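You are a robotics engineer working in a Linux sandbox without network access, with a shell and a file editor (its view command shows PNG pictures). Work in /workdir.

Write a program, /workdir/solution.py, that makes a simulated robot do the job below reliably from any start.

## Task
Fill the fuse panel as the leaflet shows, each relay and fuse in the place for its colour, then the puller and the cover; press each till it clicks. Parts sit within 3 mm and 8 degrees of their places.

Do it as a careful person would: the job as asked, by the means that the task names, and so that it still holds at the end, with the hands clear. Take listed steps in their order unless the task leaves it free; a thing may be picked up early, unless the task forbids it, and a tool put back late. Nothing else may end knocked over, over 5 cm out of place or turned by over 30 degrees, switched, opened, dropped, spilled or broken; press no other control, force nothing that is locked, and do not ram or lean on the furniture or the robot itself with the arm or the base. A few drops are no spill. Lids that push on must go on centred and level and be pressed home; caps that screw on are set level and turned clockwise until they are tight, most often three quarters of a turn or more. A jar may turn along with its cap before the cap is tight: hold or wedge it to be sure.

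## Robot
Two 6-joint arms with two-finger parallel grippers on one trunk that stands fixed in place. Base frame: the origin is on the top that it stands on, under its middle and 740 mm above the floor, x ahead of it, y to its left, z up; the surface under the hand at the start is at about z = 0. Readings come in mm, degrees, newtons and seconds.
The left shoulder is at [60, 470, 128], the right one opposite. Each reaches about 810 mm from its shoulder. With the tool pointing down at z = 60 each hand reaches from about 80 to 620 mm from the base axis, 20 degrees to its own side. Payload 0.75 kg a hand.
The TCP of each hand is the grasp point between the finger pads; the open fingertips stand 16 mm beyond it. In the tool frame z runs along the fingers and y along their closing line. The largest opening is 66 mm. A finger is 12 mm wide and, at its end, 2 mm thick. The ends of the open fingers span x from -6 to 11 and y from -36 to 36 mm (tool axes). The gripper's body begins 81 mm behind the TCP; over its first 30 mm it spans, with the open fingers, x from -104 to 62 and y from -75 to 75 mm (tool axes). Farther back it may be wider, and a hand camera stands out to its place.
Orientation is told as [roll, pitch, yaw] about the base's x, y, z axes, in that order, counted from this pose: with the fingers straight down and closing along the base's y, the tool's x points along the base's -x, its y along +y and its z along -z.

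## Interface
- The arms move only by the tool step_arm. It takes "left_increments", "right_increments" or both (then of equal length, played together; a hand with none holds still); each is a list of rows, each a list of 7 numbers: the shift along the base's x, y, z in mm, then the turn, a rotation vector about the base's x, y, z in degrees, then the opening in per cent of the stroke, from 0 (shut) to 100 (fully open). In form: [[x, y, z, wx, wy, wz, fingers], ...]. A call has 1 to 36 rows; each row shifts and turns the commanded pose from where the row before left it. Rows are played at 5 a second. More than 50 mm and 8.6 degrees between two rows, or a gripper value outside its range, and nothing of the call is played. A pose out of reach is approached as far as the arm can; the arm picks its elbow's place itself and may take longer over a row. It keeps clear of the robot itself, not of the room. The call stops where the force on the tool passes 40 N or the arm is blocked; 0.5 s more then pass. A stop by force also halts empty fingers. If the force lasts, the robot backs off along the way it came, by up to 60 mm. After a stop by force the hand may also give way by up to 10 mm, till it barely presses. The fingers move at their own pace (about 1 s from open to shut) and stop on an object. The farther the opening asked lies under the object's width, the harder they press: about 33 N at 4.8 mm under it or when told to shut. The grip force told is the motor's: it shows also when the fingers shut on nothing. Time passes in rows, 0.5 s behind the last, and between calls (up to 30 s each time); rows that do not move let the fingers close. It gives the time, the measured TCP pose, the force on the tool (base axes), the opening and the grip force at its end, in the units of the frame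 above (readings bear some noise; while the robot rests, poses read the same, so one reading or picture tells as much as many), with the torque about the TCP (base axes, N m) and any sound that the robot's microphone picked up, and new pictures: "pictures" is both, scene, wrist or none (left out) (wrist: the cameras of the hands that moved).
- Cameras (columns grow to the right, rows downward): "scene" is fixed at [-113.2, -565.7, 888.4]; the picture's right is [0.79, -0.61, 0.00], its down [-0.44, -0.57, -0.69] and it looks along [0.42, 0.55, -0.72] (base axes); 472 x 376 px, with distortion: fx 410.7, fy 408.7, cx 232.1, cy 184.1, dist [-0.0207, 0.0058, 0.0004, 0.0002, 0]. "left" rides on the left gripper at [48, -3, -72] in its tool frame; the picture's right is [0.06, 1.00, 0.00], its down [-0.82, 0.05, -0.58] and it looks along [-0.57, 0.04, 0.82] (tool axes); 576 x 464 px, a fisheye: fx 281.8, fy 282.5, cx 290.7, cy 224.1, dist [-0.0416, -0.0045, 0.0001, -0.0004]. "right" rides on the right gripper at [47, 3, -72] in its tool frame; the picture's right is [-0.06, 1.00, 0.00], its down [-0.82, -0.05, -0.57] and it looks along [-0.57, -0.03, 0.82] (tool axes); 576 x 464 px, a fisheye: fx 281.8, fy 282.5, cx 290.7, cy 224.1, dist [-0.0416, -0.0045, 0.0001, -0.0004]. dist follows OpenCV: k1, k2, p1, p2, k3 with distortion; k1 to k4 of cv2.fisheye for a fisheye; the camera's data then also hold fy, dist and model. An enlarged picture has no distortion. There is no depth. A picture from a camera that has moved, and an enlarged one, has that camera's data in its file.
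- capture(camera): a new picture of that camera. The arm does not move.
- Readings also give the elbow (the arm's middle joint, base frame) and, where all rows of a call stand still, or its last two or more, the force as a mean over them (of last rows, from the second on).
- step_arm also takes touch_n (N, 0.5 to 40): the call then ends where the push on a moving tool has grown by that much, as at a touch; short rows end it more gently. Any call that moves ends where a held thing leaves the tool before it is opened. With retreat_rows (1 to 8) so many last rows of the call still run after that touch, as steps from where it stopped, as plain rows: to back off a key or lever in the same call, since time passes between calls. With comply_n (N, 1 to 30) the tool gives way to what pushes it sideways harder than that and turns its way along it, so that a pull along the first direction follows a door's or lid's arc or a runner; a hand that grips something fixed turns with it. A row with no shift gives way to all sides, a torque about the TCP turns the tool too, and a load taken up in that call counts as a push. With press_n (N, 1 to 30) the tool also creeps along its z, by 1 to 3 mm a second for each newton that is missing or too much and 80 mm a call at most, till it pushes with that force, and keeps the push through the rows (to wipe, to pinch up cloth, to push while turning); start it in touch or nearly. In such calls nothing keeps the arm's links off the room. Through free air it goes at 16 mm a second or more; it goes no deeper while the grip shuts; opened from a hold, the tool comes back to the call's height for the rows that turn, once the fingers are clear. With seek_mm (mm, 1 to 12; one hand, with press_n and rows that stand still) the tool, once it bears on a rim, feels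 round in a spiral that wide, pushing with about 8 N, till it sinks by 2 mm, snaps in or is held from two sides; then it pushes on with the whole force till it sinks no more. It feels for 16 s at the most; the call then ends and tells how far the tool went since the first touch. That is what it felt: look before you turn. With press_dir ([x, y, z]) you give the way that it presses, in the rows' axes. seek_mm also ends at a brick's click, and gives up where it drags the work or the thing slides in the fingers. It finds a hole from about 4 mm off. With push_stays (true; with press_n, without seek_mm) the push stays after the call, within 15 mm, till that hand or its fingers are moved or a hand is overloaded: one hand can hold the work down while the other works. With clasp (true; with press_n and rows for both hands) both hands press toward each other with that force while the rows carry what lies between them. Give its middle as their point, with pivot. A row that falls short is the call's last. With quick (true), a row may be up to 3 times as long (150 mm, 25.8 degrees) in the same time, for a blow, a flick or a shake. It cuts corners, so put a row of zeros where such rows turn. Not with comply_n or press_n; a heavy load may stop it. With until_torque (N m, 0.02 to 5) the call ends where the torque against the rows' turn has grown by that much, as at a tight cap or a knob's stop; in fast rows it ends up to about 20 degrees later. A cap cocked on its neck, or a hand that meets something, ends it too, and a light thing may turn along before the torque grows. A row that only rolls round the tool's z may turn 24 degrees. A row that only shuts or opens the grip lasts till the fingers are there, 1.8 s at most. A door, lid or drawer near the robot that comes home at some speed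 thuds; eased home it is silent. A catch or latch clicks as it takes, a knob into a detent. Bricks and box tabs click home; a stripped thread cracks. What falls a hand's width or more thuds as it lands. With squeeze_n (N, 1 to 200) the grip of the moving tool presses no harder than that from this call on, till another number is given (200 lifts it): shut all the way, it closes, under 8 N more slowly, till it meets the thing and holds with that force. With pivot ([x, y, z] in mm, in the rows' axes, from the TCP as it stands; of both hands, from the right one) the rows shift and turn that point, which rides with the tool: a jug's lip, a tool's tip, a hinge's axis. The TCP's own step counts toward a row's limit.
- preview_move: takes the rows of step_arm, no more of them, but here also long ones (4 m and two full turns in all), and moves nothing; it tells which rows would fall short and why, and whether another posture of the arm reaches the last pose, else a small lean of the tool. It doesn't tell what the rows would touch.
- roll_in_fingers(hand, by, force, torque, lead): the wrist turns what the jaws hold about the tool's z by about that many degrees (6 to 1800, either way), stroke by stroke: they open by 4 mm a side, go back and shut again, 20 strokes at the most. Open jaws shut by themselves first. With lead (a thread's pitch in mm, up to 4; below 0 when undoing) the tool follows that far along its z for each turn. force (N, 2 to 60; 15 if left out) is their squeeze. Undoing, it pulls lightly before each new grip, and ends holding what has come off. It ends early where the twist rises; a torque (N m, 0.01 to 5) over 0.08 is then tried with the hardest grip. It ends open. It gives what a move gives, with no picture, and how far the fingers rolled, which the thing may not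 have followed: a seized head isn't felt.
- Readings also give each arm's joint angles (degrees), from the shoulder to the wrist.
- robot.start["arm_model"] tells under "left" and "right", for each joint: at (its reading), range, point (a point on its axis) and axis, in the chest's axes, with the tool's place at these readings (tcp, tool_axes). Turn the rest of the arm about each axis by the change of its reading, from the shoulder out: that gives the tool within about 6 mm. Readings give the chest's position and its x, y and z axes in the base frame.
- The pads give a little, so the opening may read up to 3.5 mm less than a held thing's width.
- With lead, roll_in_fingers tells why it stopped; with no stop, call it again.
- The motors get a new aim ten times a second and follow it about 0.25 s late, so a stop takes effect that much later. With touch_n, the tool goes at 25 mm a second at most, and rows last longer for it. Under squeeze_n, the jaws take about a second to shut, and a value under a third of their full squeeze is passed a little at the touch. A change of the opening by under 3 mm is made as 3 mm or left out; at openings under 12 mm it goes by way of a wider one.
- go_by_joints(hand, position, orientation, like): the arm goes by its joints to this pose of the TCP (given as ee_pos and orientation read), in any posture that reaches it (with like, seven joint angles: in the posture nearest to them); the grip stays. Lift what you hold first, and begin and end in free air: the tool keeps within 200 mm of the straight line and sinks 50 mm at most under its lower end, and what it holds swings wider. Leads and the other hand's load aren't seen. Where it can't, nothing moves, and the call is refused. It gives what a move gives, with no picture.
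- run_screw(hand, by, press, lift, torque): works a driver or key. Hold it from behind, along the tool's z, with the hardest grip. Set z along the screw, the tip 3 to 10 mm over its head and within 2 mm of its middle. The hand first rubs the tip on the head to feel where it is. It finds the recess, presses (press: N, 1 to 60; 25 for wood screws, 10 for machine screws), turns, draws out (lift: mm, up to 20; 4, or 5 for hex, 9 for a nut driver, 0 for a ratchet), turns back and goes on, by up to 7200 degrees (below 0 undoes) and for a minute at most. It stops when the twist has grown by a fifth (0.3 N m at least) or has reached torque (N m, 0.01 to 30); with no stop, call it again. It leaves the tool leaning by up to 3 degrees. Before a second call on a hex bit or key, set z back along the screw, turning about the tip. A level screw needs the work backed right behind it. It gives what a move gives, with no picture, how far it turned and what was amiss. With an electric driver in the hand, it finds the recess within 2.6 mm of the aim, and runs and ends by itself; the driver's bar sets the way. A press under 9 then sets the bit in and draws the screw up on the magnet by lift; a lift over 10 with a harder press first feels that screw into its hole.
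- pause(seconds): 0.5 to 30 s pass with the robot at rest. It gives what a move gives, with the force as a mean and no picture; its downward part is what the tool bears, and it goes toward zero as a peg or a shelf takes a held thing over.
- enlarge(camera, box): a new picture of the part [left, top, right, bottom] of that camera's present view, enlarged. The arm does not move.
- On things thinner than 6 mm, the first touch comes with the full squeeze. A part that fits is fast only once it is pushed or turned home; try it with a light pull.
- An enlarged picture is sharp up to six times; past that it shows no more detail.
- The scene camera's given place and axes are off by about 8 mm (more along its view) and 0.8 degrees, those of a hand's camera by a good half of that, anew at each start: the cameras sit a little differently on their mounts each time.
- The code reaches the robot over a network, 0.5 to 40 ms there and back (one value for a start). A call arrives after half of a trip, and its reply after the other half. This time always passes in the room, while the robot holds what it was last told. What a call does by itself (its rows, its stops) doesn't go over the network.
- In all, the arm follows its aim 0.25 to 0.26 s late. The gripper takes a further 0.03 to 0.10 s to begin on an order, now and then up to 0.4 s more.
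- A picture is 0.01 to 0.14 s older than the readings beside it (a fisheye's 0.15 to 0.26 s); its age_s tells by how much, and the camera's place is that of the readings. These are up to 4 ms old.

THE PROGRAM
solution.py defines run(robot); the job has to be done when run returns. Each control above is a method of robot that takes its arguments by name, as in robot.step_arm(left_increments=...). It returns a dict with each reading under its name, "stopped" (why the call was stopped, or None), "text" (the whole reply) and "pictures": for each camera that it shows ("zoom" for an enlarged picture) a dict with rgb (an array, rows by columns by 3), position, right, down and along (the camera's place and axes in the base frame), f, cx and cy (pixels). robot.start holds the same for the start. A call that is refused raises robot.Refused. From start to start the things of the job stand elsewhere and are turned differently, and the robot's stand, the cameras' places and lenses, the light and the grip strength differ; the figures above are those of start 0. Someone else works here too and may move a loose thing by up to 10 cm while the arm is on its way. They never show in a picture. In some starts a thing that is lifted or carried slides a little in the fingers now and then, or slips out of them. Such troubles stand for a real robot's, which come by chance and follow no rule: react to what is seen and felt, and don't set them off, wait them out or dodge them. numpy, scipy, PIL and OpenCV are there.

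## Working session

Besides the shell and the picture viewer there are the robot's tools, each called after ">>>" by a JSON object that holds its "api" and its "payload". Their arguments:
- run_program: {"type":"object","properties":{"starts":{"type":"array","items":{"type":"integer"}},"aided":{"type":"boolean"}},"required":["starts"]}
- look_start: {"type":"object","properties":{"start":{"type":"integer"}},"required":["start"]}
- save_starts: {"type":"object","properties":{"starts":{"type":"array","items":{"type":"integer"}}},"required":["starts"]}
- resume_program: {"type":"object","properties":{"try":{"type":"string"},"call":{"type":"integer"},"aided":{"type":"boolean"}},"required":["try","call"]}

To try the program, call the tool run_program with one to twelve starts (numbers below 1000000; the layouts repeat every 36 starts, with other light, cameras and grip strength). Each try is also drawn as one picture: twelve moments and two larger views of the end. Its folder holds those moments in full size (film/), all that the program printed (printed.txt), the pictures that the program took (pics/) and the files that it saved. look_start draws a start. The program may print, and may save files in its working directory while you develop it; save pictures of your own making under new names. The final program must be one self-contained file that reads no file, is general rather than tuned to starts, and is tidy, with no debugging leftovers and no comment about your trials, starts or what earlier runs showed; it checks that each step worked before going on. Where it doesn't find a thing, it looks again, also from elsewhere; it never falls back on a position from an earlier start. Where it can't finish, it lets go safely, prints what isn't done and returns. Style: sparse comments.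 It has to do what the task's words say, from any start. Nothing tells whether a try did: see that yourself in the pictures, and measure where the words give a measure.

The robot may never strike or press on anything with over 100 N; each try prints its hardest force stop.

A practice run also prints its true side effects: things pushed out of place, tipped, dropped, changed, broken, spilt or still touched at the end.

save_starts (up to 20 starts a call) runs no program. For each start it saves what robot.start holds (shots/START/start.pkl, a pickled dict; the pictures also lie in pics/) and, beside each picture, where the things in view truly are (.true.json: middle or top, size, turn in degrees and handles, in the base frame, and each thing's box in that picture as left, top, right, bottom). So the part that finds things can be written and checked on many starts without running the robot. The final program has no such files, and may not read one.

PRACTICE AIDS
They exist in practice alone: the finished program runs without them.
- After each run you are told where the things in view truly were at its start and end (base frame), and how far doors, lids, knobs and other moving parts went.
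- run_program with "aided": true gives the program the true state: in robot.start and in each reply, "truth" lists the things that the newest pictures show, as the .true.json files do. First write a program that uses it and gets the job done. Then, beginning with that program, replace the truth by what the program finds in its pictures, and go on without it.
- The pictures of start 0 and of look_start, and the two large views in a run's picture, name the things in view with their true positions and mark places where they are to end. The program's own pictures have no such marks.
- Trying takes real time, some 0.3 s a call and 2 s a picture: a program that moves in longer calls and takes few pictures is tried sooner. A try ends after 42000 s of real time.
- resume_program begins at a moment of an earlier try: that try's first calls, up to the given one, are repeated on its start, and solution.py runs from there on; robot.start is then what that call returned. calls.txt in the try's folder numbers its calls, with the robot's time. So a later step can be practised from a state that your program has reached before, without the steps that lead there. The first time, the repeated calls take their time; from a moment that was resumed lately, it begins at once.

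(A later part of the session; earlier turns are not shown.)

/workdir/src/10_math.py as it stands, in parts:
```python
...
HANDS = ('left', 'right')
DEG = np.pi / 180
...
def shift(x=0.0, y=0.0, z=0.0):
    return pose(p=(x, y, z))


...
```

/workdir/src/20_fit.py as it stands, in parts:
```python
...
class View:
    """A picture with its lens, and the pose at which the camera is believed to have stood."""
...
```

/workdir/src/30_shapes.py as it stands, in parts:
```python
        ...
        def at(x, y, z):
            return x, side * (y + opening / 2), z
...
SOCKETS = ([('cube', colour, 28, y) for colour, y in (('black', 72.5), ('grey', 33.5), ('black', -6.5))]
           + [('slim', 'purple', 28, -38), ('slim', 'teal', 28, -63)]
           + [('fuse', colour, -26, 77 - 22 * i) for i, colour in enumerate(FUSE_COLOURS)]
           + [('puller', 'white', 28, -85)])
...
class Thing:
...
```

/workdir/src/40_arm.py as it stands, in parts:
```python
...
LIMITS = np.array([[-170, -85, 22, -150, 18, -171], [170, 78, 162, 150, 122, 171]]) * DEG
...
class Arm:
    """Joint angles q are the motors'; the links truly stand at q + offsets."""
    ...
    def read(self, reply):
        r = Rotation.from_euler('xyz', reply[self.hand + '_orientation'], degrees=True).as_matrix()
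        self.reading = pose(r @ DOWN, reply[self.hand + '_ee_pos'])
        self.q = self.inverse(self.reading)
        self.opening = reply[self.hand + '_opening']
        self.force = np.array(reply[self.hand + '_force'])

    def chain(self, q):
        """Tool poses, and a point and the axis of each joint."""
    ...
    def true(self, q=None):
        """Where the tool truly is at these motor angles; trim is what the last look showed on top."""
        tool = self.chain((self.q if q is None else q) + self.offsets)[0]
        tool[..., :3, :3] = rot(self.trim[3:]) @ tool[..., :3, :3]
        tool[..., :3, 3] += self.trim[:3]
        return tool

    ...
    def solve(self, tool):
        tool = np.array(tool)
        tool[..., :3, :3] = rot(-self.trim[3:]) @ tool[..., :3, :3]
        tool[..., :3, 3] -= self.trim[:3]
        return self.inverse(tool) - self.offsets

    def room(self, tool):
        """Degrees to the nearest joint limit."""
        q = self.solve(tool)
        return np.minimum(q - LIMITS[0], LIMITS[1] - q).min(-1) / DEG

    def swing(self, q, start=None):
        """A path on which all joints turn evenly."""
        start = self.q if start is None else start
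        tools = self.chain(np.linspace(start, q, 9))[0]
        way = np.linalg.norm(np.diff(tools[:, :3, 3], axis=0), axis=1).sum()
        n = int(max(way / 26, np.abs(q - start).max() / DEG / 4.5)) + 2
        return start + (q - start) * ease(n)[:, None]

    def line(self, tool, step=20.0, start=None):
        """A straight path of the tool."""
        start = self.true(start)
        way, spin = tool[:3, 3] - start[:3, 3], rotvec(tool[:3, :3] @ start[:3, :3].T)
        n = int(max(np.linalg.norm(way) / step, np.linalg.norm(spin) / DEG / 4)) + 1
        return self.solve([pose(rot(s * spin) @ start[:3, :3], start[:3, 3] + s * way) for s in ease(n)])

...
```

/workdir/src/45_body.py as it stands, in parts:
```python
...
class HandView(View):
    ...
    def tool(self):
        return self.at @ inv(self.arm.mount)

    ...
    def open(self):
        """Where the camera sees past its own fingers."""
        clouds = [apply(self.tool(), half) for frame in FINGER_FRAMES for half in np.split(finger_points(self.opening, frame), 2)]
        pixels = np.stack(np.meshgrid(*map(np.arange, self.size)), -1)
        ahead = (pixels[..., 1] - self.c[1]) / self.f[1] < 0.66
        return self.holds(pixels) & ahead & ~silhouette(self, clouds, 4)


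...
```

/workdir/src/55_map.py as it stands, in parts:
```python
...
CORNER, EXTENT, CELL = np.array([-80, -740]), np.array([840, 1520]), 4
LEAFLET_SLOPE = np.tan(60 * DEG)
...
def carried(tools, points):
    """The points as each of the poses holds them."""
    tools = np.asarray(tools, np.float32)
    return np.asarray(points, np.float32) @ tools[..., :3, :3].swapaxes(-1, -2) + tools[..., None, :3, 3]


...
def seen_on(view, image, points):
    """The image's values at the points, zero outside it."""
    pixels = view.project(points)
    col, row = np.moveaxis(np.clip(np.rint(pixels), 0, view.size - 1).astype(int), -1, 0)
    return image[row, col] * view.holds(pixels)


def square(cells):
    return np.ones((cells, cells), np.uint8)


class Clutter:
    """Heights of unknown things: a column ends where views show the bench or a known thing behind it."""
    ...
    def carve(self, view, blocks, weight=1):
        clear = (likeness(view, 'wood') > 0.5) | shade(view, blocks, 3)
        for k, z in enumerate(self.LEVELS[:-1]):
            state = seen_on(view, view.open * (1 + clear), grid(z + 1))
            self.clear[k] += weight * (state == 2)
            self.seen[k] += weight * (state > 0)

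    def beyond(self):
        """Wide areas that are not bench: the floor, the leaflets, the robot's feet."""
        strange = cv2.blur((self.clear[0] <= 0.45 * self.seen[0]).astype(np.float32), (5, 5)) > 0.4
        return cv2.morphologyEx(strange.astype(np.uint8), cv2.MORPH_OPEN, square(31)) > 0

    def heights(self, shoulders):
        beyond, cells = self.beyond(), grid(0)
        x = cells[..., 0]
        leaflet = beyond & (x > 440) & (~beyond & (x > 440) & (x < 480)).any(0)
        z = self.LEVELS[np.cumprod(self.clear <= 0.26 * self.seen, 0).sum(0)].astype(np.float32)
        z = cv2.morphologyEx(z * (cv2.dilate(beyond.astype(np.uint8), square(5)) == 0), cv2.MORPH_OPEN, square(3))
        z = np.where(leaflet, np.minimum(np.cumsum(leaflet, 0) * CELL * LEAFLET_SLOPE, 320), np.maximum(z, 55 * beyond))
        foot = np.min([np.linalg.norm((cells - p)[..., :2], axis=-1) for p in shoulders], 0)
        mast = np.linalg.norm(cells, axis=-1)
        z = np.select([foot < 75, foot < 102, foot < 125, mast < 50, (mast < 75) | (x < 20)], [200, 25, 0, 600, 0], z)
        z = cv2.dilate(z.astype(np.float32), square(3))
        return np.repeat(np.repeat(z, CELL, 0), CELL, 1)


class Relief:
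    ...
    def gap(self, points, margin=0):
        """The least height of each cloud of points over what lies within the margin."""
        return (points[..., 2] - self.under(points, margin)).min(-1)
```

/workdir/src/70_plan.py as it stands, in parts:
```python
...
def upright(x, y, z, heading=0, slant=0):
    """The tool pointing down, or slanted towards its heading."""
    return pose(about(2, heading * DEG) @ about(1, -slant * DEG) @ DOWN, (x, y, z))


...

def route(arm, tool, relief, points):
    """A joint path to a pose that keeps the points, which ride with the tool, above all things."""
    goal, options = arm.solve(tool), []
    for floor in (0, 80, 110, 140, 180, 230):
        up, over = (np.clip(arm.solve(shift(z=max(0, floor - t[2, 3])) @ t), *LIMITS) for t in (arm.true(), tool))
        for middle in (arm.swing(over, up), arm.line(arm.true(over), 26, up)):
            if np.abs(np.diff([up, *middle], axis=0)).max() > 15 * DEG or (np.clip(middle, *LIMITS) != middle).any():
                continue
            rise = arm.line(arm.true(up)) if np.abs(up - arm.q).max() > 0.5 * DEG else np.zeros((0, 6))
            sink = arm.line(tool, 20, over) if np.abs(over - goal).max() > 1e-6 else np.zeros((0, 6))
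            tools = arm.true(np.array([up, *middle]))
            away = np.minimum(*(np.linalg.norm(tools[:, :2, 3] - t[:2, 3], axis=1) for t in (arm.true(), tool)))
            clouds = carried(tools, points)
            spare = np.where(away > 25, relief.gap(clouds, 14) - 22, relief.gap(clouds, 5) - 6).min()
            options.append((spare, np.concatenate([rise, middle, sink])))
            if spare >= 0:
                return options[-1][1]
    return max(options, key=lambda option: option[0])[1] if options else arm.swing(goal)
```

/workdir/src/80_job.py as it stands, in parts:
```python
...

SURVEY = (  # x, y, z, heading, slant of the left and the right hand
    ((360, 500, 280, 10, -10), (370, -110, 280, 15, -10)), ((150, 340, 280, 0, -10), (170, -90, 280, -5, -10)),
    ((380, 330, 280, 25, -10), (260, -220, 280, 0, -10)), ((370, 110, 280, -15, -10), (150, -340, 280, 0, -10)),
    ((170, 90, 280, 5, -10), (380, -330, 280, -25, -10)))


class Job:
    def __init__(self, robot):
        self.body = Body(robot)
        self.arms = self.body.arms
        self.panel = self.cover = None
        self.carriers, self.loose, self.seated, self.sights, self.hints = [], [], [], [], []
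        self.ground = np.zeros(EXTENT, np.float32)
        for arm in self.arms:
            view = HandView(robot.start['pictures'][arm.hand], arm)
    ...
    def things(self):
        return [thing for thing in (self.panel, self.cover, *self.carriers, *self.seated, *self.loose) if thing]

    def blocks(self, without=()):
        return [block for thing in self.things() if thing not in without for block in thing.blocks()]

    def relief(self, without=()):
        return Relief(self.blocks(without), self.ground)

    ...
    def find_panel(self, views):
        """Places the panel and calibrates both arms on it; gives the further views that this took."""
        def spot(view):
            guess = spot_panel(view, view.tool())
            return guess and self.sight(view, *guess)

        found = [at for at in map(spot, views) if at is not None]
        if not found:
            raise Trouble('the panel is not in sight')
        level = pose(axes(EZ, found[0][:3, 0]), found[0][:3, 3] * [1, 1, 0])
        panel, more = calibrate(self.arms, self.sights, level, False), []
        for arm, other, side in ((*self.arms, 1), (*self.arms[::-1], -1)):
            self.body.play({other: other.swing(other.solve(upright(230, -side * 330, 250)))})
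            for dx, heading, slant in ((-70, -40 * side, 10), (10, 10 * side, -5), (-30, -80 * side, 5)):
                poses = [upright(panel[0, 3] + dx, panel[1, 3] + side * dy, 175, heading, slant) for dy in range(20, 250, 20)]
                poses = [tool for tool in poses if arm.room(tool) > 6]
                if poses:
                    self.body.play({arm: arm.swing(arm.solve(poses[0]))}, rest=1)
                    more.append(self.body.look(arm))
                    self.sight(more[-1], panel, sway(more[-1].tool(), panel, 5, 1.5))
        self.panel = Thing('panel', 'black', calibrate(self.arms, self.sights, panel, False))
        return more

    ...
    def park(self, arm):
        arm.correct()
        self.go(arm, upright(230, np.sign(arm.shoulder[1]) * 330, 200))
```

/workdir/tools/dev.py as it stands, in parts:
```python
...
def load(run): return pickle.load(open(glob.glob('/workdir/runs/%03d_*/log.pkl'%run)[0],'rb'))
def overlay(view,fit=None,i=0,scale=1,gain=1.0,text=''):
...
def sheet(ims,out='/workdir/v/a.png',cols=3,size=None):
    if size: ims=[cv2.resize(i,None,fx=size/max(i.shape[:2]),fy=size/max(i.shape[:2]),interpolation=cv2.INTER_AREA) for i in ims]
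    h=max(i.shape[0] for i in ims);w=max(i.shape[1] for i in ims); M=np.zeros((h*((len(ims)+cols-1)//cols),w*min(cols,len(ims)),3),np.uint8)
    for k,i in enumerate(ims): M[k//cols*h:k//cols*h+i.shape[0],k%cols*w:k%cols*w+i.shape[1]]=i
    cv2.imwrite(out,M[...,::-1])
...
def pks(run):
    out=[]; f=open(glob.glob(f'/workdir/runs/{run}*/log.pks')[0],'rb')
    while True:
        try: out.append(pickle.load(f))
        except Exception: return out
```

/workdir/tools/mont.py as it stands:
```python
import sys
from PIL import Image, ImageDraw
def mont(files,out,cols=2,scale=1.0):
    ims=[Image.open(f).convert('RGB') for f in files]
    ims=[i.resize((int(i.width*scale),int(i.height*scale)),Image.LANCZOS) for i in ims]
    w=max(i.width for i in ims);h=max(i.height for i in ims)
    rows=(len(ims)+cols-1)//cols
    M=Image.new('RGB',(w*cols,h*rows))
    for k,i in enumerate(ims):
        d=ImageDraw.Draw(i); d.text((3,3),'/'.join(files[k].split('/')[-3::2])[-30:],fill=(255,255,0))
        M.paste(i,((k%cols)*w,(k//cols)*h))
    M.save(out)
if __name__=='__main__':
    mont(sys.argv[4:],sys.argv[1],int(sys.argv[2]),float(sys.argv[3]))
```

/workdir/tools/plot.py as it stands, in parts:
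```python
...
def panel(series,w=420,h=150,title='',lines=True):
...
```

>>> {"api": "run_program", "payload": {"starts": [4], "aided": true}}

```text
start 4: the program ran to its end; ended at 69 s after 118 calls; force stops 0; side effects: none; picture: runs/018_start4/film.png
truly, at the start (base frame, mm): cube relay middle [157.0, -281.0, 14.0], turned -149.0 degrees; cube relay middle [429.0, -272.0, 14.0], turned -167.0 degrees; cube relay middle [188.0, 161.0, 14.0], turned -107.0 degrees; slim relay middle [453.0, -209.0, 8.0], turned -117.0 degrees; slim relay middle [419.0, 101.0, 8.0], turned 0.0 degrees; maxi fuse middle [369.0, 177.0, 7.0], turned 89.0 degrees; maxi fuse middle [147.0, 3.0, 4.0], turned -164.0 degrees; maxi fuse middle [479.0, 124.0, 4.0], turned 102.0 degrees; maxi fuse middle [442.0, 233.0, 4.0], turned -19.0 degrees; maxi fuse middle [441.0, -6.0, 4.0], turned 132.0 degrees; maxi fuse middle [473.0, 169.0, 4.0], turned -44.0 degrees; maxi fuse middle [465.0, 279.0, 4.0], turned -100.0 degrees; maxi fuse middle [138.0, 84.0, 4.0], turned -16.0 degrees; fuse puller middle [386.0, -238.0, 25.0], turned -84.0 degrees; panel cover middle [471.0, 438.0, 38.0], turned -86.0 degrees; spare fuse middle [325.0, 218.0, 21.0], turned -90.0 degrees
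truly, at the end (base frame, mm): cube relay middle [157.0, -281.0, 14.0], turned -149.0 degrees; cube relay middle [429.0, -272.0, 14.0], turned -167.0 degrees; cube relay middle [188.0, 161.0, 14.0], turned -107.0 degrees; slim relay middle [453.0, -209.0, 8.0], turned -117.0 degrees; slim relay middle [419.0, 101.0, 8.0], turned 0.0 degrees; maxi fuse middle [369.0, 177.0, 7.0], turned 89.0 degrees; maxi fuse middle [147.0, 3.0, 4.0], turned -164.0 degrees; maxi fuse middle [479.0, 124.0, 4.0], turned 102.0 degrees; maxi fuse middle [442.0, 233.0, 4.0], turned -19.0 degrees; maxi fuse middle [441.0, -6.0, 4.0], turned 132.0 degrees; maxi fuse middle [473.0, 169.0, 4.0], turned -44.0 degrees; maxi fuse middle [465.0, 279.0, 4.0], turned -100.0 degrees; maxi fuse middle [138.0, 84.0, 4.0], turned -16.0 degrees; fuse puller middle [386.0, -238.0, 25.0], turned -84.0 degrees; panel cover middle [471.0, 438.0, 38.0], turned -86.0 degrees; spare fuse middle [325.0, 218.0, 21.0], turned -90.0 degrees
9 [312.   34.3] [array([ 0. ,  0. ,  1. ,  0.5, -0.5,  2.7]), array([ 0.2,  0.4, -0.2, -0.9,  1.9,  2.1])] [array([ 324.8, -219.6]), array([321.7, 249.4])] [471.9 441.9]
maxi fuse [479. 124.   4.] left cost 5.3
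maxi fuse [138.  84.   4.] left cost 5.8
```

>>> {"api": "run_program", "payload": {"starts": [0,5,10,11,12,13], "aided": true}}

```text
start 0: the program ran to its end; ended at 167 s after 114 calls; force stops 0; side effects: none; picture: runs/019_start0/film.png
truly, at the start (base frame, mm): cube relay middle [358.0, -73.0, 14.0], turned -9.0 degrees; cube relay middle [184.0, 73.0, 14.0], turned -81.0 degrees; cube relay middle [375.0, -182.0, 14.0], turned 4.0 degrees; slim relay middle [447.0, -7.0, 8.0], turned -70.0 degrees; slim relay middle [444.0, 69.0, 8.0], turned -119.0 degrees; maxi fuse middle [194.0, 184.0, 4.0], turned 137.0 degrees; maxi fuse middle [208.0, 126.0, 4.0], turned -42.0 degrees; maxi fuse middle [458.0, 130.0, 4.0], turned 3.0 degrees; maxi fuse middle [220.0, 449.0, 4.0], turned -51.0 degrees; maxi fuse middle [232.0, 249.0, 4.0], turned -95.0 degrees; maxi fuse middle [489.0, 226.0, 4.0], turned 23.0 degrees; maxi fuse middle [131.0, 237.0, 4.0], turned -169.0 degrees; maxi fuse middle [459.0, 345.0, 4.0], turned -113.0 degrees; fuse puller middle [266.0, -118.0, 25.0], turned -93.0 degrees; panel cover middle [361.0, 532.0, 38.0], turned 74.0 degrees; spare fuse middle [325.0, 318.0, 21.0], turned -90.0 degrees
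truly, at the end (base frame, mm): cube relay middle [358.0, -73.0, 14.0], turned -9.0 degrees; cube relay middle [184.0, 73.0, 14.0], turned -81.0 degrees; cube relay middle [375.0, -182.0, 14.0], turned 4.0 degrees; slim relay middle [447.0, -7.0, 8.0], turned -70.0 degrees; slim relay middle [444.0, 69.0, 8.0], turned -119.0 degrees; maxi fuse middle [194.0, 184.0, 4.0], turned 137.0 degrees; maxi fuse middle [208.0, 126.0, 4.0], turned -42.0 degrees; maxi fuse middle [458.0, 130.0, 4.0], turned 3.0 degrees; maxi fuse middle [220.0, 449.0, 4.0], turned -51.0 degrees; maxi fuse middle [232.0, 249.0, 4.0], turned -95.0 degrees; maxi fuse middle [489.0, 226.0, 4.0], turned 23.0 degrees; maxi fuse middle [131.0, 237.0, 4.0], turned -169.0 degrees; maxi fuse middle [459.0, 345.0, 4.0], turned -113.0 degrees; fuse puller middle [266.0, -118.0, 25.0], turned -93.0 degrees; panel cover middle [361.0, 532.0, 38.0], turned 74.0 degrees; filter cap middle [365.0, -300.0, 47.0], turned -90.0 degrees
12 [313.2 135. ] [array([ 1.2, -0.3,  0.4, -2.7,  0.8,  0.5]), array([-0.1, -0.3,  0.9,  0.8, -0.8,  2.8])] [array([211.1, -90.5]), array([321.8, 350.2])] [358.9 533.5]

start 5: the program crashed; ended at 82 s after 51 calls; force stops 0; side effects: none; picture: runs/019_start5/film.png
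truly, at the start (base frame, mm): cube relay middle [465.0, -88.0, 14.0], turned 46.0 degrees; cube relay middle [200.0, 151.0, 14.0], turned 94.0 degrees; cube relay middle [323.0, -98.0, 19.0], turned -90.0 degrees; slim relay middle [155.0, -253.0, 8.0], turned 12.0 degrees; slim relay middle [152.0, 14.0, 8.0], turned -70.0 degrees; maxi fuse middle [401.0, 98.0, 4.0], turned 110.0 degrees; maxi fuse middle [329.0, 158.0, 12.0], turned 90.0 degrees; maxi fuse middle [482.0, 93.0, 4.0], turned 83.0 degrees; maxi fuse middle [447.0, 183.0, 4.0], turned -95.0 degrees; maxi fuse middle [220.0, -3.0, 4.0], turned -82.0 degrees; maxi fuse middle [470.0, -21.0, 4.0], turned 118.0 degrees; maxi fuse middle [189.0, 292.0, 4.0], turned 49.0 degrees; maxi fuse middle [512.0, 250.0, 4.0], turned -108.0 degrees; fuse puller middle [434.0, -247.0, 25.0], turned -91.0 degrees; panel cover middle [384.0, 448.0, 38.0], turned -141.0 degrees; spare fuse middle [325.0, 218.0, 21.0], turned -90.0 degrees
truly, at the end (base frame, mm): cube relay middle [465.0, -88.0, 14.0], turned 46.0 degrees; cube relay middle [200.0, 151.0, 14.0], turned 94.0 degrees; cube relay middle [323.0, -98.0, 19.0], turned -90.0 degrees; slim relay middle [155.0, -253.0, 8.0], turned 12.0 degrees; slim relay middle [152.0, 14.0, 8.0], turned -70.0 degrees; maxi fuse middle [401.0, 98.0, 4.0], turned 110.0 degrees; maxi fuse middle [329.0, 158.0, 12.0], turned 90.0 degrees; maxi fuse middle [482.0, 93.0, 4.0], turned 83.0 degrees; maxi fuse middle [447.0, 183.0, 4.0], turned -95.0 degrees; maxi fuse middle [220.0, -3.0, 4.0], turned -82.0 degrees; maxi fuse middle [470.0, -21.0, 4.0], turned 118.0 degrees; maxi fuse middle [189.0, 292.0, 4.0], turned 49.0 degrees; maxi fuse middle [512.0, 250.0, 4.0],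 turned -108.0 degrees; fuse puller middle [434.0, -247.0, 25.0], turned -91.0 degrees; panel cover middle [384.0, 448.0, 38.0], turned -141.0 degrees; filter element middle [255.0, -420.0, 31.0], turned -90.0 degrees
10 [321.5  37. ] [array([-1. ,  0.4, -0.2,  3.5, -1.5,  1.1]), array([-0.5,  0. , -0.7,  1.5, -1.3,  0.9])] [array([ 385.1, -217.8]), array([331.7, 251.9])] [391.8 452.3]
Traceback (most recent call last):
  File "solution.py", line 1195, in run
    last=a; a.correct(); J.go(a,T,rest=1); v=b.look(a); reg=J.register(v); z=b.look(a,v.project(c+corners(box(*[200 if cover else 115]*2,10))))
                         ~~~~^^^^^^^^^^^^
  File "solution.py", line 1143, in go
    self.move(arm, path, rest)
    ~~~~~~~~~^^^^^^^^^^^^^^^^^
  File "solution.py", line 1148, in move
    raise Trouble(f'the {arm.hand} hand {stopped}')
<run_path>.Trouble: the left hand stopped in row 3 (left hand): the arm was blocked (upper arm on something outside); the commanded pose is now the measured one

start 10: the program ran to its end; ended at 165 s after 115 calls; force stops 0; side effects: none; picture: runs/019_start10/film.png
truly, at the start (base frame, mm): cube relay middle [202.0, -80.0, 14.0], turned 72.0 degrees; cube relay middle [466.0, -68.0, 14.0], turned 61.0 degrees; cube relay middle [433.0, -243.0, 14.0], turned 129.0 degrees; slim relay middle [196.0, 18.0, 8.0], turned -129.0 degrees; slim relay middle [204.0, -147.0, 8.0], turned -67.0 degrees; maxi fuse middle [472.0, 242.0, 4.0], turned -41.0 degrees; maxi fuse middle [404.0, 115.0, 4.0], turned 9.0 degrees; maxi fuse middle [439.0, -153.0, 4.0], turned -158.0 degrees; maxi fuse middle [121.0, 62.0, 4.0], turned -169.0 degrees; maxi fuse middle [405.0, -30.0, 4.0], turned 98.0 degrees; maxi fuse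 middle [270.0, 103.0, 12.0], turned -158.0 degrees; maxi fuse middle [202.0, 245.0, 4.0], turned -77.0 degrees; maxi fuse middle [466.0, 88.0, 4.0], turned 52.0 degrees; fuse puller middle [275.0, -308.0, 25.0], turned -112.0 degrees; panel cover middle [363.0, 425.0, 38.0], turned 179.0 degrees; spare fuse middle [325.0, 168.0, 21.0], turned -90.0 degrees
truly, at the end (base frame, mm): cube relay middle [202.0, -80.0, 14.0], turned 72.0 degrees; cube relay middle [466.0, -68.0, 14.0], turned 61.0 degrees; cube relay middle [433.0, -243.0, 14.0], turned 129.0 degrees; slim relay middle [196.0, 18.0, 8.0], turned -129.0 degrees; slim relay middle [204.0, -147.0, 8.0], turned -67.0 degrees; maxi fuse middle [472.0, 242.0, 4.0], turned -41.0 degrees; maxi fuse middle [404.0, 115.0, 4.0], turned 9.0 degrees; maxi fuse middle [439.0, -153.0, 4.0], turned -158.0 degrees; maxi fuse middle [121.0, 62.0, 4.0], turned -169.0 degrees; maxi fuse middle [405.0, -30.0, 4.0], turned 98.0 degrees; maxi fuse middle [270.0, 103.0, 12.0], turned -158.0 degrees; maxi fuse middle [202.0, 245.0, 4.0], turned -77.0 degrees; maxi fuse middle [466.0, 88.0, 4.0], turned 52.0 degrees; fuse puller middle [275.0, -308.0, 25.0], turned -112.0 degrees; panel cover middle [363.0, 425.0, 38.0], turned 179.0 degrees; relay carrier middle [233.0, -262.0, 8.0], turned -112.0 degrees
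11 [318.7 -14.7] [array([ 0.7, -0.2, -0.2, -0.5,  0.2, -3.7]), array([-1.3, -0.6,  1. ,  3. , -1.1,  4.6])] [array([328.3, 200. ]), array([ 236.8, -260.8])] [366.1 425.1]
maxi fuse [466.  88.   4.] left cost 5.5
maxi fuse [121.  62.   4.] left cost 4.2

start 11: the program ran to its end; ended at 157 s after 114 calls; force stops 0; side effects: none; picture: runs/019_start11/film.png
truly, at the start (base frame, mm): cube relay middle [392.0, -224.0, 14.0], turned 59.0 degrees; cube relay middle [479.0, 39.0, 14.0], turned 70.0 degrees; cube relay middle [355.0, -305.0, 14.0], turned 65.0 degrees; slim relay middle [471.0, -199.0, 8.0], turned 89.0 degrees; slim relay middle [189.0, 120.0, 8.0], turned -173.0 degrees; maxi fuse middle [195.0, 209.0, 4.0], turned -98.0 degrees; maxi fuse middle [101.0, 270.0, 4.0], turned -107.0 degrees; maxi fuse middle [343.0, 183.0, 10.0], turned -109.0 degrees; maxi fuse middle [460.0, 105.0, 4.0], turned -143.0 degrees; maxi fuse middle [427.0, 32.0, 4.0], turned 88.0 degrees; maxi fuse middle [189.0, -39.0, 4.0], turned -105.0 degrees; maxi fuse middle [170.0, 47.0, 4.0], turned 178.0 degrees; maxi fuse middle [340.0, 161.0, 10.0], turned 89.0 degrees; fuse puller middle [326.0, -192.0, 25.0], turned -86.0 degrees; panel cover middle [366.0, 430.0, 38.0], turned -158.0 degrees; spare fuse middle [325.0, 218.0, 21.0], turned -90.0 degrees
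truly, at the end (base frame, mm): cube relay middle [392.0, -224.0, 14.0], turned 59.0 degrees; cube relay middle [479.0, 39.0, 14.0], turned 70.0 degrees; cube relay middle [355.0, -305.0, 14.0], turned 65.0 degrees; slim relay middle [471.0, -199.0, 8.0], turned 89.0 degrees; slim relay middle [189.0, 120.0, 8.0], turned -173.0 degrees; maxi fuse middle [195.0, 209.0, 4.0], turned -98.0 degrees; maxi fuse middle [101.0, 270.0, 4.0], turned -107.0 degrees; maxi fuse middle [343.0, 183.0, 10.0], turned -109.0 degrees; maxi fuse middle [460.0, 105.0, 4.0], turned -143.0 degrees; maxi fuse middle [427.0, 32.0, 4.0], turned 88.0 degrees; maxi fuse middle [189.0, -39.0, 4.0], turned -105.0 degrees; maxi fuse middle [170.0, 47.0, 4.0], turned 178.0 degrees; maxi fuse middle [340.0, 161.0, 10.0], turned 89.0 degrees; fuse puller middle [326.0, -192.0, 25.0], turned -86.0 degrees; panel cover middle [366.0, 430.0, 38.0], turned -158.0 degrees; filter cap middle [365.0, -400.0, 47.0], turned -90.0 degrees
10 [318.7  36.7] [array([ 1.3, -0.8,  0.7, -2.6, -0.9, -0.4]), array([-2.2, -0.8,  0.7,  4.9,  0.2,  2.2])] [array([ 269.8, -167.8]), array([330.7, 251.4])] [368.3 428.8]
maxi fuse [460. 105.   4.] left cost 4.8
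cube relay [479.  39.  14.] left cost 5.0

start 12: the program crashed; ended at 63 s after 39 calls; force stops 0; side effects: none; picture: runs/019_start12/film.png
truly, at the start (base frame, mm): cube relay middle [467.0, -66.0, 14.0], turned 124.0 degrees; cube relay middle [420.0, -160.0, 14.0], turned -90.0 degrees; cube relay middle [139.0, -22.0, 14.0], turned 132.0 degrees; slim relay middle [175.0, 77.0, 8.0], turned -45.0 degrees; slim relay middle [125.0, -95.0, 8.0], turned 70.0 degrees; maxi fuse middle [399.0, -49.0, 4.0], turned 173.0 degrees; maxi fuse middle [260.0, 128.0, 7.0], turned 90.0 degrees; maxi fuse middle [422.0, 68.0, 4.0], turned 119.0 degrees; maxi fuse middle [498.0, 326.0, 4.0], turned 104.0 degrees; maxi fuse middle [469.0, 150.0, 4.0], turned 47.0 degrees; maxi fuse middle [66.0, 102.0, 4.0], turned -136.0 degrees; maxi fuse middle [306.0, 129.0, 4.0], turned -7.0 degrees; maxi fuse middle [219.0, -53.0, 4.0], turned 99.0 degrees; fuse puller middle [317.0, -264.0, 25.0], turned -75.0 degrees; panel cover middle [256.0, 390.0, 38.0], turned -113.0 degrees; relay carrier middle [256.0, -253.0, 8.0], turned -75.0 degrees
truly, at the end (base frame, mm): cube relay middle [467.0, -66.0, 14.0], turned 124.0 degrees; cube relay middle [420.0, -160.0, 14.0], turned -90.0 degrees; cube relay middle [139.0, -22.0, 14.0], turned 132.0 degrees; slim relay middle [175.0, 77.0, 8.0], turned -45.0 degrees; slim relay middle [125.0, -95.0, 8.0], turned 70.0 degrees; maxi fuse middle [399.0, -49.0, 4.0], turned 173.0 degrees; maxi fuse middle [260.0, 128.0, 7.0], turned 90.0 degrees; maxi fuse middle [422.0, 68.0, 4.0], turned 119.0 degrees; maxi fuse middle [498.0, 326.0, 4.0], turned 104.0 degrees; maxi fuse middle [469.0, 150.0, 4.0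], turned 47.0 degrees; maxi fuse middle [66.0, 102.0, 4.0], turned -136.0 degrees; maxi fuse middle [306.0, 129.0, 4.0], turned -7.0 degrees; maxi fuse middle [219.0, -53.0, 4.0], turned 99.0 degrees; fuse puller middle [317.0, -264.0, 25.0], turned -75.0 degrees; panel cover middle [256.0, 390.0, 38.0], turned -113.0 degrees; relay carrier middle [256.0, -253.0, 8.0], turned -75.0 degrees
11 [318.7 -18.4] [array([ 0.1,  0.3, -0.4, -0.7, -1.2,  3.9]), array([ 0.7,  0.1, -0. , -3.2, -0.7,  0.4])] [array([329.9, 196.4]), array([ 259.2, -255.8])] [262.9 388.7]
Traceback (most recent call last):
  File "solution.py", line 1195, in run
    last=a; a.correct(); J.go(a,T,rest=1); v=b.look(a); reg=J.register(v); z=b.look(a,v.project(c+corners(box(*[200 if cover else 115]*2,10))))
                         ~~~~^^^^^^^^^^^^
  File "solution.py", line 1143, in go
    self.move(arm, path, rest)
    ~~~~~~~~~^^^^^^^^^^^^^^^^^
  File "solution.py", line 1148, in move
    raise Trouble(f'the {arm.hand} hand {stopped}')
<run_path>.Trouble: the left hand stopped in row 14 (left hand): the arm was blocked (upper arm on something outside); the commanded pose is now the measured one

start 13: the program ran to its end; ended at 167 s after 113 calls; force stops 0; side effects: none; picture: runs/019_start13/film.png
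truly, at the start (base frame, mm): cube relay middle [246.0, -239.0, 14.0], turned -108.0 degrees; cube relay middle [322.0, -350.0, 14.0], turned -103.0 degrees; cube relay middle [149.0, -139.0, 14.0], turned 132.0 degrees; slim relay middle [456.0, -21.0, 8.0], turned 99.0 degrees; slim relay middle [113.0, -203.0, 8.0], turned -170.0 degrees; maxi fuse middle [390.0, 119.0, 6.0], turned 43.0 degrees; maxi fuse middle [200.0, 54.0, 4.0], turned 132.0 degrees; maxi fuse middle [174.0, 137.0, 4.0], turned -110.0 degrees; maxi fuse middle [454.0, 176.0, 4.0], turned -82.0 degrees; maxi fuse middle [280.0, 286.0, 4.0], turned -111.0 degrees; maxi fuse middle [210.0, -57.0, 4.0], turned 47.0 degrees; maxi fuse middle [174.0, 325.0, 4.0], turned 156.0 degrees; maxi fuse middle [457.0, 111.0, 4.0], turned 96.0 degrees; fuse puller middle [431.0, -225.0, 25.0], turned -84.0 degrees; panel cover middle [417.0, 414.0, 38.0], turned -176.0 degrees; spare fuse middle [325.0, 168.0, 21.0], turned -90.0 degrees
truly, at the end (base frame, mm): cube relay middle [246.0, -239.0, 14.0], turned -108.0 degrees; cube relay middle [322.0, -350.0, 14.0], turned -103.0 degrees; cube relay middle [149.0, -139.0, 14.0], turned 132.0 degrees; slim relay middle [456.0, -21.0, 8.0], turned 99.0 degrees; slim relay middle [113.0, -203.0, 8.0], turned -170.0 degrees; maxi fuse middle [390.0, 119.0, 6.0], turned 43.0 degrees; maxi fuse middle [200.0, 54.0, 4.0], turned 132.0 degrees; maxi fuse middle [174.0, 137.0, 4.0], turned -110.0 degrees; maxi fuse middle [454.0, 176.0, 4.0], turned -82.0 degrees; maxi fuse middle [280.0, 286.0, 4.0], turned -111.0 degrees; maxi fuse middle [210.0, -57.0, 4.0], turned 47.0 degrees; maxi fuse middle [174.0, 325.0, 4.0], turned 156.0 degrees; maxi fuse middle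 [457.0, 111.0, 4.0], turned 96.0 degrees; fuse puller middle [431.0, -225.0, 25.0], turned -84.0 degrees; panel cover middle [417.0, 414.0, 38.0], turned -176.0 degrees; filter cap middle [365.0, -450.0, 47.0], turned -90.0 degrees
11 [314.6 -16.2] [array([ 1.2, -0.6,  0.6, -3.1, -0.4,  0.9]), array([-1. , -0.6,  0.7,  1.4,  1.1, -3.5])] [array([ 372.3, -206.2]), array([325.6, 198.6])] [415.8 410.1]
maxi fuse [457. 111.   4.] left cost 5.2
slim relay [456. -21.   8.] right cost 5.0
```

```bash
cd /workdir
ls -d runs/01[89]* runs/02*; du -sh runs; df -h /workdir | tail -1
```

```text
runs/018_start4
runs/019_start0
runs/019_start10
runs/019_start11
runs/019_start12
runs/019_start13
runs/019_start5
1.3G	runs
/dev/vda        252G  2.7G   79G   4% /ls: cannot access 'runs/02*': No such file or directory
```

```bash
cd /workdir; python3 - <<'E'
exec(open('/workdir/tools/dev.py').read())
for run in ('019_start5','019_start12'):
    L=pks(run)
    R=[e for e in L if 'left_joint angles' in e['reply']]
    for e in R[-4:]: r=e['reply']; print(run,e['name'],r['left_ee_pos'],r['left_orientation'],r['left_joint angles'],r['left_elbow'],r['stopped'] and 'STOP')
for run in sorted(glob.glob('runs/01[89]*')):
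    L=pks(run[5:]+'/../'+run[5:]) ; 
    for h in HANDS:
        E=np.array([e['reply'][h+'_elbow'] for e in L if h+'_elbow' in e['reply']]); print(run,h,'min x',E[E[:,0].argmin()],'out y',E[np.abs(E[:,1]).argmax()])
E
ls runs/019_start5/film; python3 tools/mont.py v/a.png 2 0.9 $(ls runs/019_start5/film/* | tail -2) $(ls runs/019_start12/film/* | tail -2)
```

```text
019_start5 step_arm [212.8, 327.9, 141.7] [-2.5, 3.3, 10.3] [39.0, -26.2, 0.0, 132.2, 4.3, 74.4, 48.2] [-2.1, 520.1, 422.9] None
019_start5 step_arm [153.1, 338.8, 126.8] [-4.6, -27.4, 12.0] [89.9, -40.9, 0.0, 148.4, -28.7, 75.5, 108.9] [60.1, 620.8, 394.0] None
019_start5 step_arm [168.2, 363.9, 149.0] [-8.1, -27.0, 16.3] [82.4, -50.1, 0.0, 148.0, -28.3, 78.9, 101.4] [34.0, 659.9, 366.0] STOP
019_start5 go_by_joints [168.1, 363.3, 148.8] [-8.2, -27.0, 16.3] [82.3, -50.1, 0.0, 148.0, -28.2, 78.8, 101.4] [34.0, 659.9, 366.0] None
019_start12 step_arm [247.6, 371.4, 207.4] [0.5, 0.2, 11.2] [27.9, -27.5, 0.0, 120.3, -0.2, 87.7, 39.0] [-16.1, 509.9, 422.1] None
019_start12 step_arm [285.3, 432.9, 261.3] [-0.2, 0.8, 11.0] [9.0, -23.9, 0.0, 107.3, 0.4, 97.3, 20.0] [-5.9, 481.1, 426.1] None
019_start12 step_arm [203.1, 437.7, 250.8] [2.0, -21.9, 13.3] [37.7, -51.8, 0.0, 127.2, -18.1, 91.8, 48.7] [-97.0, 591.9, 360.9] STOP
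019_start12 go_by_joints [203.2, 437.4, 251.0] [1.9, -21.9, 13.3] [37.8, -51.7, 0.0, 127.2, -18.1, 91.8, 48.7] [-97.0, 591.9, 360.9] None
runs/018_start4 left min x [ 41.  492.9 432. ] out y [ 41.  492.9 432. ]
runs/018_start4 right min x [  45.9 -525.   429. ] out y [  45.9 -525.   429. ]
runs/019_start0 left min x [-44.9 390.9 404.2] out y [ 41.9 559.2 420. ]
runs/019_start0 right min x [ -35.1 -542.9  410. ] out y [ -35.1 -542.9  410. ]
runs/019_start10 left min x [-95.  474.9 392. ] out y [ 50.9 559.8 420. ]
runs/019_start10 right min x [ -20.9 -556.1  409.9] out y [  16.8 -579.1  410.1]
runs/019_start11 left min x [-91.9 476.  394. ] out y [ 84.  586.8 409. ]
runs/019_start11 right min x [ -20.1 -556.9  410. ] out y [ -20.1 -556.9  410. ]
runs/019_start12 left min x [-97.  591.9 360.9] out y [-97.  591.9 360.9]
runs/019_start12 right min x [ -21.1 -556.   409.9] out y [ -21.1 -556.   409.9]
runs/019_start13 left min x [-50.1 478.1 413. ] out y [ -3.  572.9 409.2]
runs/019_start13 right min x [ -21.  -557.1  409.9] out y [ -21.  -557.1  409.9]
runs/019_start5 left min x [-83.9 449.8 397. ] out y [ 34.  659.9 366. ]
runs/019_start5 right min x [ -21.1 -555.   409.9] out y [ -21.1 -555.   409.9]
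00_0s.png
01_6s.png
02_13s.png
03_25s.png
04_33s.png
05_41s.png
06_49s.png
07_54s.png
08_61s.png
09_76s.png
10_81s.png
11_82s.png
```

View /workdir/v/a.png

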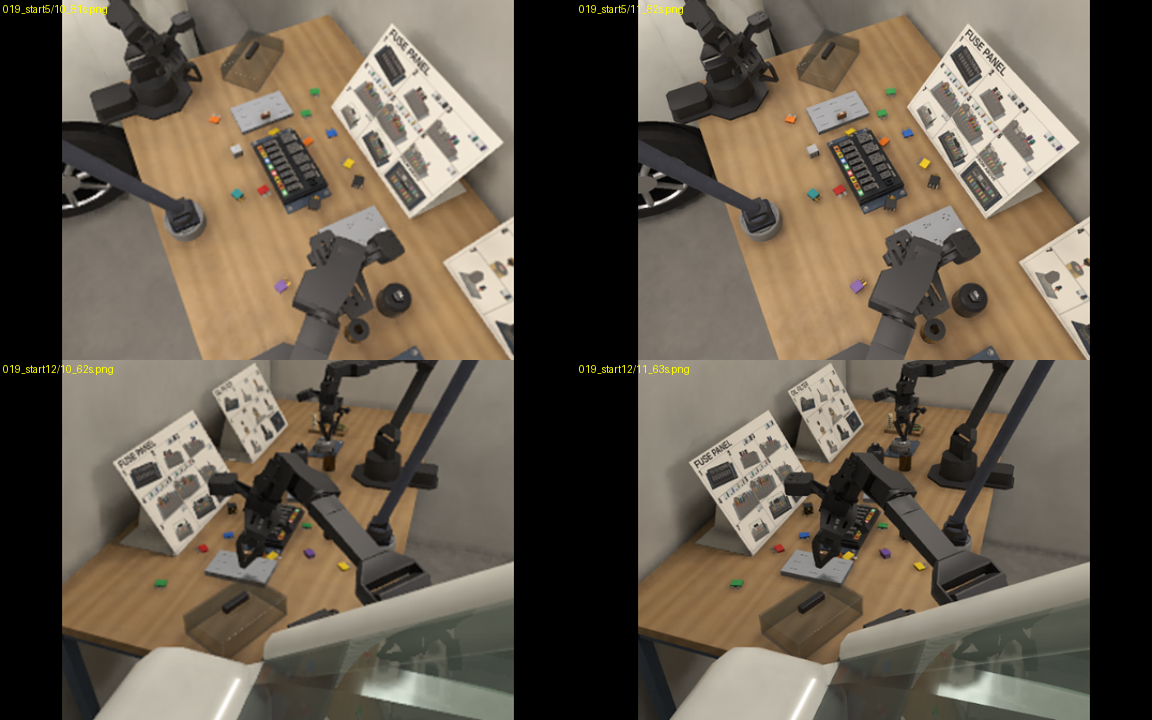

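```bash
cd /workdir
python3 - <<'E'
s=open('/workdir/src/40_arm.py').read()
a=s.index("    def room(self"); b=s.index("    def swing")
s=s[:a]+'''    def room_at(self, q):
        """Degrees to the nearest joint limit, or to where the elbow would stand out into the room."""
        back = -self.links[0] * np.sin(q[..., 1])
        outwards = -back * np.sin(q[..., 0]) * np.sign(self.shoulder[1])
        elbow = np.minimum(95 - outwards, 165 - back) / 5
        return np.minimum(np.minimum(q - LIMITS[0], LIMITS[1] - q).min(-1) / DEG, elbow)

    def room(self, tool):
        return self.room_at(self.solve(tool))

'''+s[b:]
open('/workdir/src/40_arm.py','w').write(s)
s=open('/workdir/src/55_map.py').read()
s=s.replace("""        z = np.where(leaflet, np.minimum(np.cumsum(leaflet, 0) * CELL * LEAFLET_SLOPE, 320), np.maximum(z, 55 * beyond))
""","""        outside = cv2.erode(beyond.astype(np.uint8), square(41)) > 0
        z = np.select([leaflet, outside, beyond], [np.cumsum(leaflet, 0) * CELL * LEAFLET_SLOPE, 600, 55], z)
""")
open('/workdir/src/55_map.py','w').write(s)
s=open('/workdir/src/70_plan.py').read()
a=s.index("def route(")
s=s[:a]+'''def route(arm, tool, relief, points):
    """A joint path to a pose that keeps the points, which ride with the tool, above all things."""
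    goal, here, options = arm.solve(tool), arm.true(), []
    least = min(arm.room_at(goal), arm.room_at(arm.q), 2) - 2
    for floor in (0, 70, 100, 130, 170, 220):
        up, over = (raised(arm, t, floor) for t in (here, tool))
        for middle in (arm.swing(over, up), arm.line(arm.true(over), 26, up)):
            if np.abs(np.diff([up, *middle], axis=0)).max() > 15 * DEG:
                continue
            rise = arm.line(arm.true(up)) if np.abs(up - arm.q).max() > 0.1 * DEG else np.zeros((0, 6))
            sink = arm.line(tool, 20, over) if np.abs(over - goal).max() > 0.1 * DEG else np.zeros((0, 6))
            tools = arm.true(np.array([up, *middle]))
            away = np.minimum(*(np.linalg.norm(tools[:, :2, 3] - t[:2, 3], axis=1) for t in (here, tool)))
            clouds = carried(tools, points)
            spare = np.where(away > 25, relief.gap(clouds, 14) - 22, relief.gap(clouds, 5) - 6).min()
            spare = min(spare, 10 * (arm.room_at(middle).min() - least))
            options.append((spare, np.concatenate([rise, middle, sink])))
            if spare >= 0:
                return options[-1][1]
    return max(options, key=lambda option: option[0])[1] if options else arm.swing(goal)


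def raised(arm, tool, floor):
    """Joint angles for the pose lifted towards a height, as far as the arm has room."""
    lifts = np.linspace(0, max(0, floor - tool[2, 3]), 12)
    q = arm.solve([shift(z=z) @ tool for z in lifts])
    room = arm.room_at(q)
    return q[np.cumprod(room >= min(room[0], 0)).sum() - 1]
'''
open('/workdir/src/70_plan.py','w').write(s)
E
python3 - <<'E'
exec(open('/workdir/tools/dev.py').read())
st=pks('019_start11')[0]['reply']; A=[Arm(st,h) for h in HANDS]
for pair in SURVEY+(((230,330,250),(230,-330,250)),((230,330,200),(230,-330,200)),((270,330,200),(270,-330,200)),((170,310,280,0,-15),(170,-310,280,0,-15))):
    print(pair,[(round(float(a.room(upright(*p)))),a.chain(a.solve(upright(*p)))[1][2,:2].round()) for a,p in zip(A,pair)])
E
```

```text
((360, 500, 280, 10, -10), (370, -110, 280, 15, -10)) [(13, array([ 99., 474.])), (-22, array([ 231., -286.]))]
((150, 340, 280, 0, -10), (170, -90, 280, -5, -10)) [(3, array([-18., 551.])), (17, array([ 100., -367.]))]
((380, 330, 280, 25, -10), (260, -220, 280, 0, -10)) [(15, array([133., 444.])), (16, array([  92., -436.]))]
((370, 110, 280, -15, -10), (150, -340, 280, 0, -10)) [(-22, array([231., 286.])), (3, array([ -18., -551.]))]
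((170, 90, 280, 5, -10), (380, -330, 280, -25, -10)) [(17, array([100., 367.])), (15, array([ 133., -444.]))]
((230, 330, 250), (230, -330, 250)) [(9, array([ -1., 520.])), (9, array([  -1., -520.]))]
((230, 330, 200), (230, -330, 200)) [(9, array([ -1., 520.])), (9, array([  -1., -520.]))]
((270, 330, 200), (270, -330, 200)) [(14, array([ 22., 496.])), (14, array([  22., -496.]))]
((170, 310, 280, 0, -15), (170, -310, 280, 0, -15)) [(9, array([ 11., 518.])), (9, array([  11., -518.]))]
```

```bash
cd /workdir; python3 - <<'E'
s=open('/workdir/src/80_job.py').read()
a=s.index("SURVEY = ("); b=s.index("class Job")
s=s[:a]+'''SURVEY = (  # x, y, z, heading, slant of the left and the right hand
    ((360, 470, 280, 10, -10), (360, -150, 250, 15, -3)), ((170, 310, 280, 0, -15), (170, -90, 280, -5, -10)),
    ((380, 330, 280, 25, -10), (260, -220, 280, 0, -10)), ((360, 150, 250, -15, -3), (170, -310, 280, 0, -15)),
    ((170, 90, 280, 5, -10), (380, -330, 280, -25, -10)))


'''+s[b:]
s=s.replace("upright(230, -side * 330, 250)","upright(260, -side * 330, 250)").replace("upright(230, np.sign(arm.shoulder[1]) * 330, 200)","upright(260, np.sign(arm.shoulder[1]) * 330, 200)")
open('/workdir/src/80_job.py','w').write(s)
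E
cat > tools/data.py <<'E'
exec(open('/workdir/tools/dev.py').read())
import types
def unpack(d,arms):
    a=arms[d['hand']]; v=HandView.__new__(HandView); View.__init__(v,d['picture'],d['at'],a.gain); v.arm,v.q,v.opening=a,d['q'],d['opening']; return v
def dataset(run):
    D=pickle.load(open(glob.glob(f'/workdir/runs/{run}/data.pkl')[0],'rb')); st=pickle.load(open(f'/workdir/runs/{run}/log.pks','rb'))['reply']
    arms={h:Arm(st,h) for h in HANDS}
    for h,a in arms.items(): a.__dict__.update(D['arms'][h])
    J=Job.__new__(Job); J.arms=list(arms.values()); J.panel=Thing('panel','black',D['panel']); J.carriers=[Thing('carrier','grey',c) for c in D['carriers']]; J.cover=Thing('cover','clear',D['cover']); J.loose=[]; J.seated=[]; J.sights=[]; J.hints=[]
    J.views=[unpack(v,arms) for v in D['survey']]; J.clutter=Clutter()
    for v in J.views: J.clutter.carve(v,J.blocks())
    J.ground=J.clutter.heights([a.shoulder for a in J.arms])
    T=[t for t in st['truth'] if t['name'] in('cube relay','slim relay','maxi fuse')]; col={tuple(t['centre']):s[:2] for t,s in zip(T,SOCKETS)}
    for e in D['data']:
        t=e['truth']; e['kind'],e['colour']=col.get(tuple(t['centre']),('puller','cream') if 'puller' in t['name'] else ('cover','clear')); e['wide']=unpack(e['wide'],arms); e['zoom']=unpack(e['zoom'],arms)
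    J.truth=[(s[:2],t) for t,s in zip(T,SOCKETS)]; J.alltruth=D['truth']
    return J,D['data']
RUNS=['018_start4','019_start0','019_start10','019_start11','019_start13']
E
cat > exp/t2.py <<'E'
exec(open('/workdir/tools/data.py').read())
stats={}; ims=[]
for run in RUNS:
    J,data=dataset(run)
    for e in data:
        if e['kind']=='cover': continue
        z=e['zoom']; c=np.array(e['truth']['centre']); top=e['truth']['foot_top_z'][1]
        # middle of the blob near the truth
        p=c*[1,1,0]+[0,0,top]; g=np.stack(np.meshgrid(np.arange(-3,3.1),np.arange(-3,3.1),[0.]),-1).reshape(-1,1,3)
        off=np.r_[J.panel.at[0,3]-315,0,0]; h=np.array([seen_on(z,t,p+g+off).ravel() for t in z.tones]); stats.setdefault(e['colour'],[]).append(np.median(h,1))
        if e['kind'] in('puller',) or e['colour']=='grey' or (e['kind']=='fuse' and top>10.5): ims.append(overlay(types.SimpleNamespace(rgb=(z.rgb*z.arm.gain).clip(0,255)),text=run[4:]+' '+e['colour']))
for c,v in stats.items(): v=np.array(v); print(c,len(v),'h',v[:,0].round().astype(int),'s',np.percentile(v[:,1],[0,50,100]),'v',np.percentile(v[:,2],[0,50,100]))
print(len(ims)); sheet(ims[:24],cols=6,size=260)
E
python3 exp/t2.py
```

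```text
orange 20 h [26 26 25 25 22 24 23 24 25 24 26 24 32 24 28 29 23 24 25 24] s [0.43 0.79 0.83] v [0.66 0.94 1.19]
green 20 h [129 129   0 128 126 117 128 129 129 127 127 129 128 125 128 126 129 128 129 129] s [0.   0.52 0.56] v [0.   0.63 0.98]
yellow 20 h [49 49  0  0 49 49 49 49 48 47 47 48 56 50 52 51 49 50 49 48] s [0.   0.77 0.82] v [0.   0.95 1.12]
black 10 h [ 0  0 31 29 36 39 26 27 21 28] s [0.   0.04 0.05] v [0.   0.26 0.38]
blue 10 h [217 217 218 218 217 217 217 218 219 218] s [0.5  0.63 0.68] v [0.51 0.7  0.9 ]
teal 5 h [177 176 177 176 179] s [0.44 0.48 0.57] v [0.66 0.74 0.78]
red 10 h [3 3 3 3 2 3 3 3 2 3] s [0.6  0.74 0.76] v [0.7  0.81 1.04]
purple 5 h [272 271 274 274 272] s [0.36 0.44 0.46] v [0.6  0.69 0.75]
cream 10 h [  0   0  45  43  36  36 158  46  42  37] s [0.   0.07 0.11] v [0.   0.98 1.09]
grey 5 h [ 0 46 44 46 42] s [0.   0.04 0.07] v [0.   0.7  0.94]
25
```

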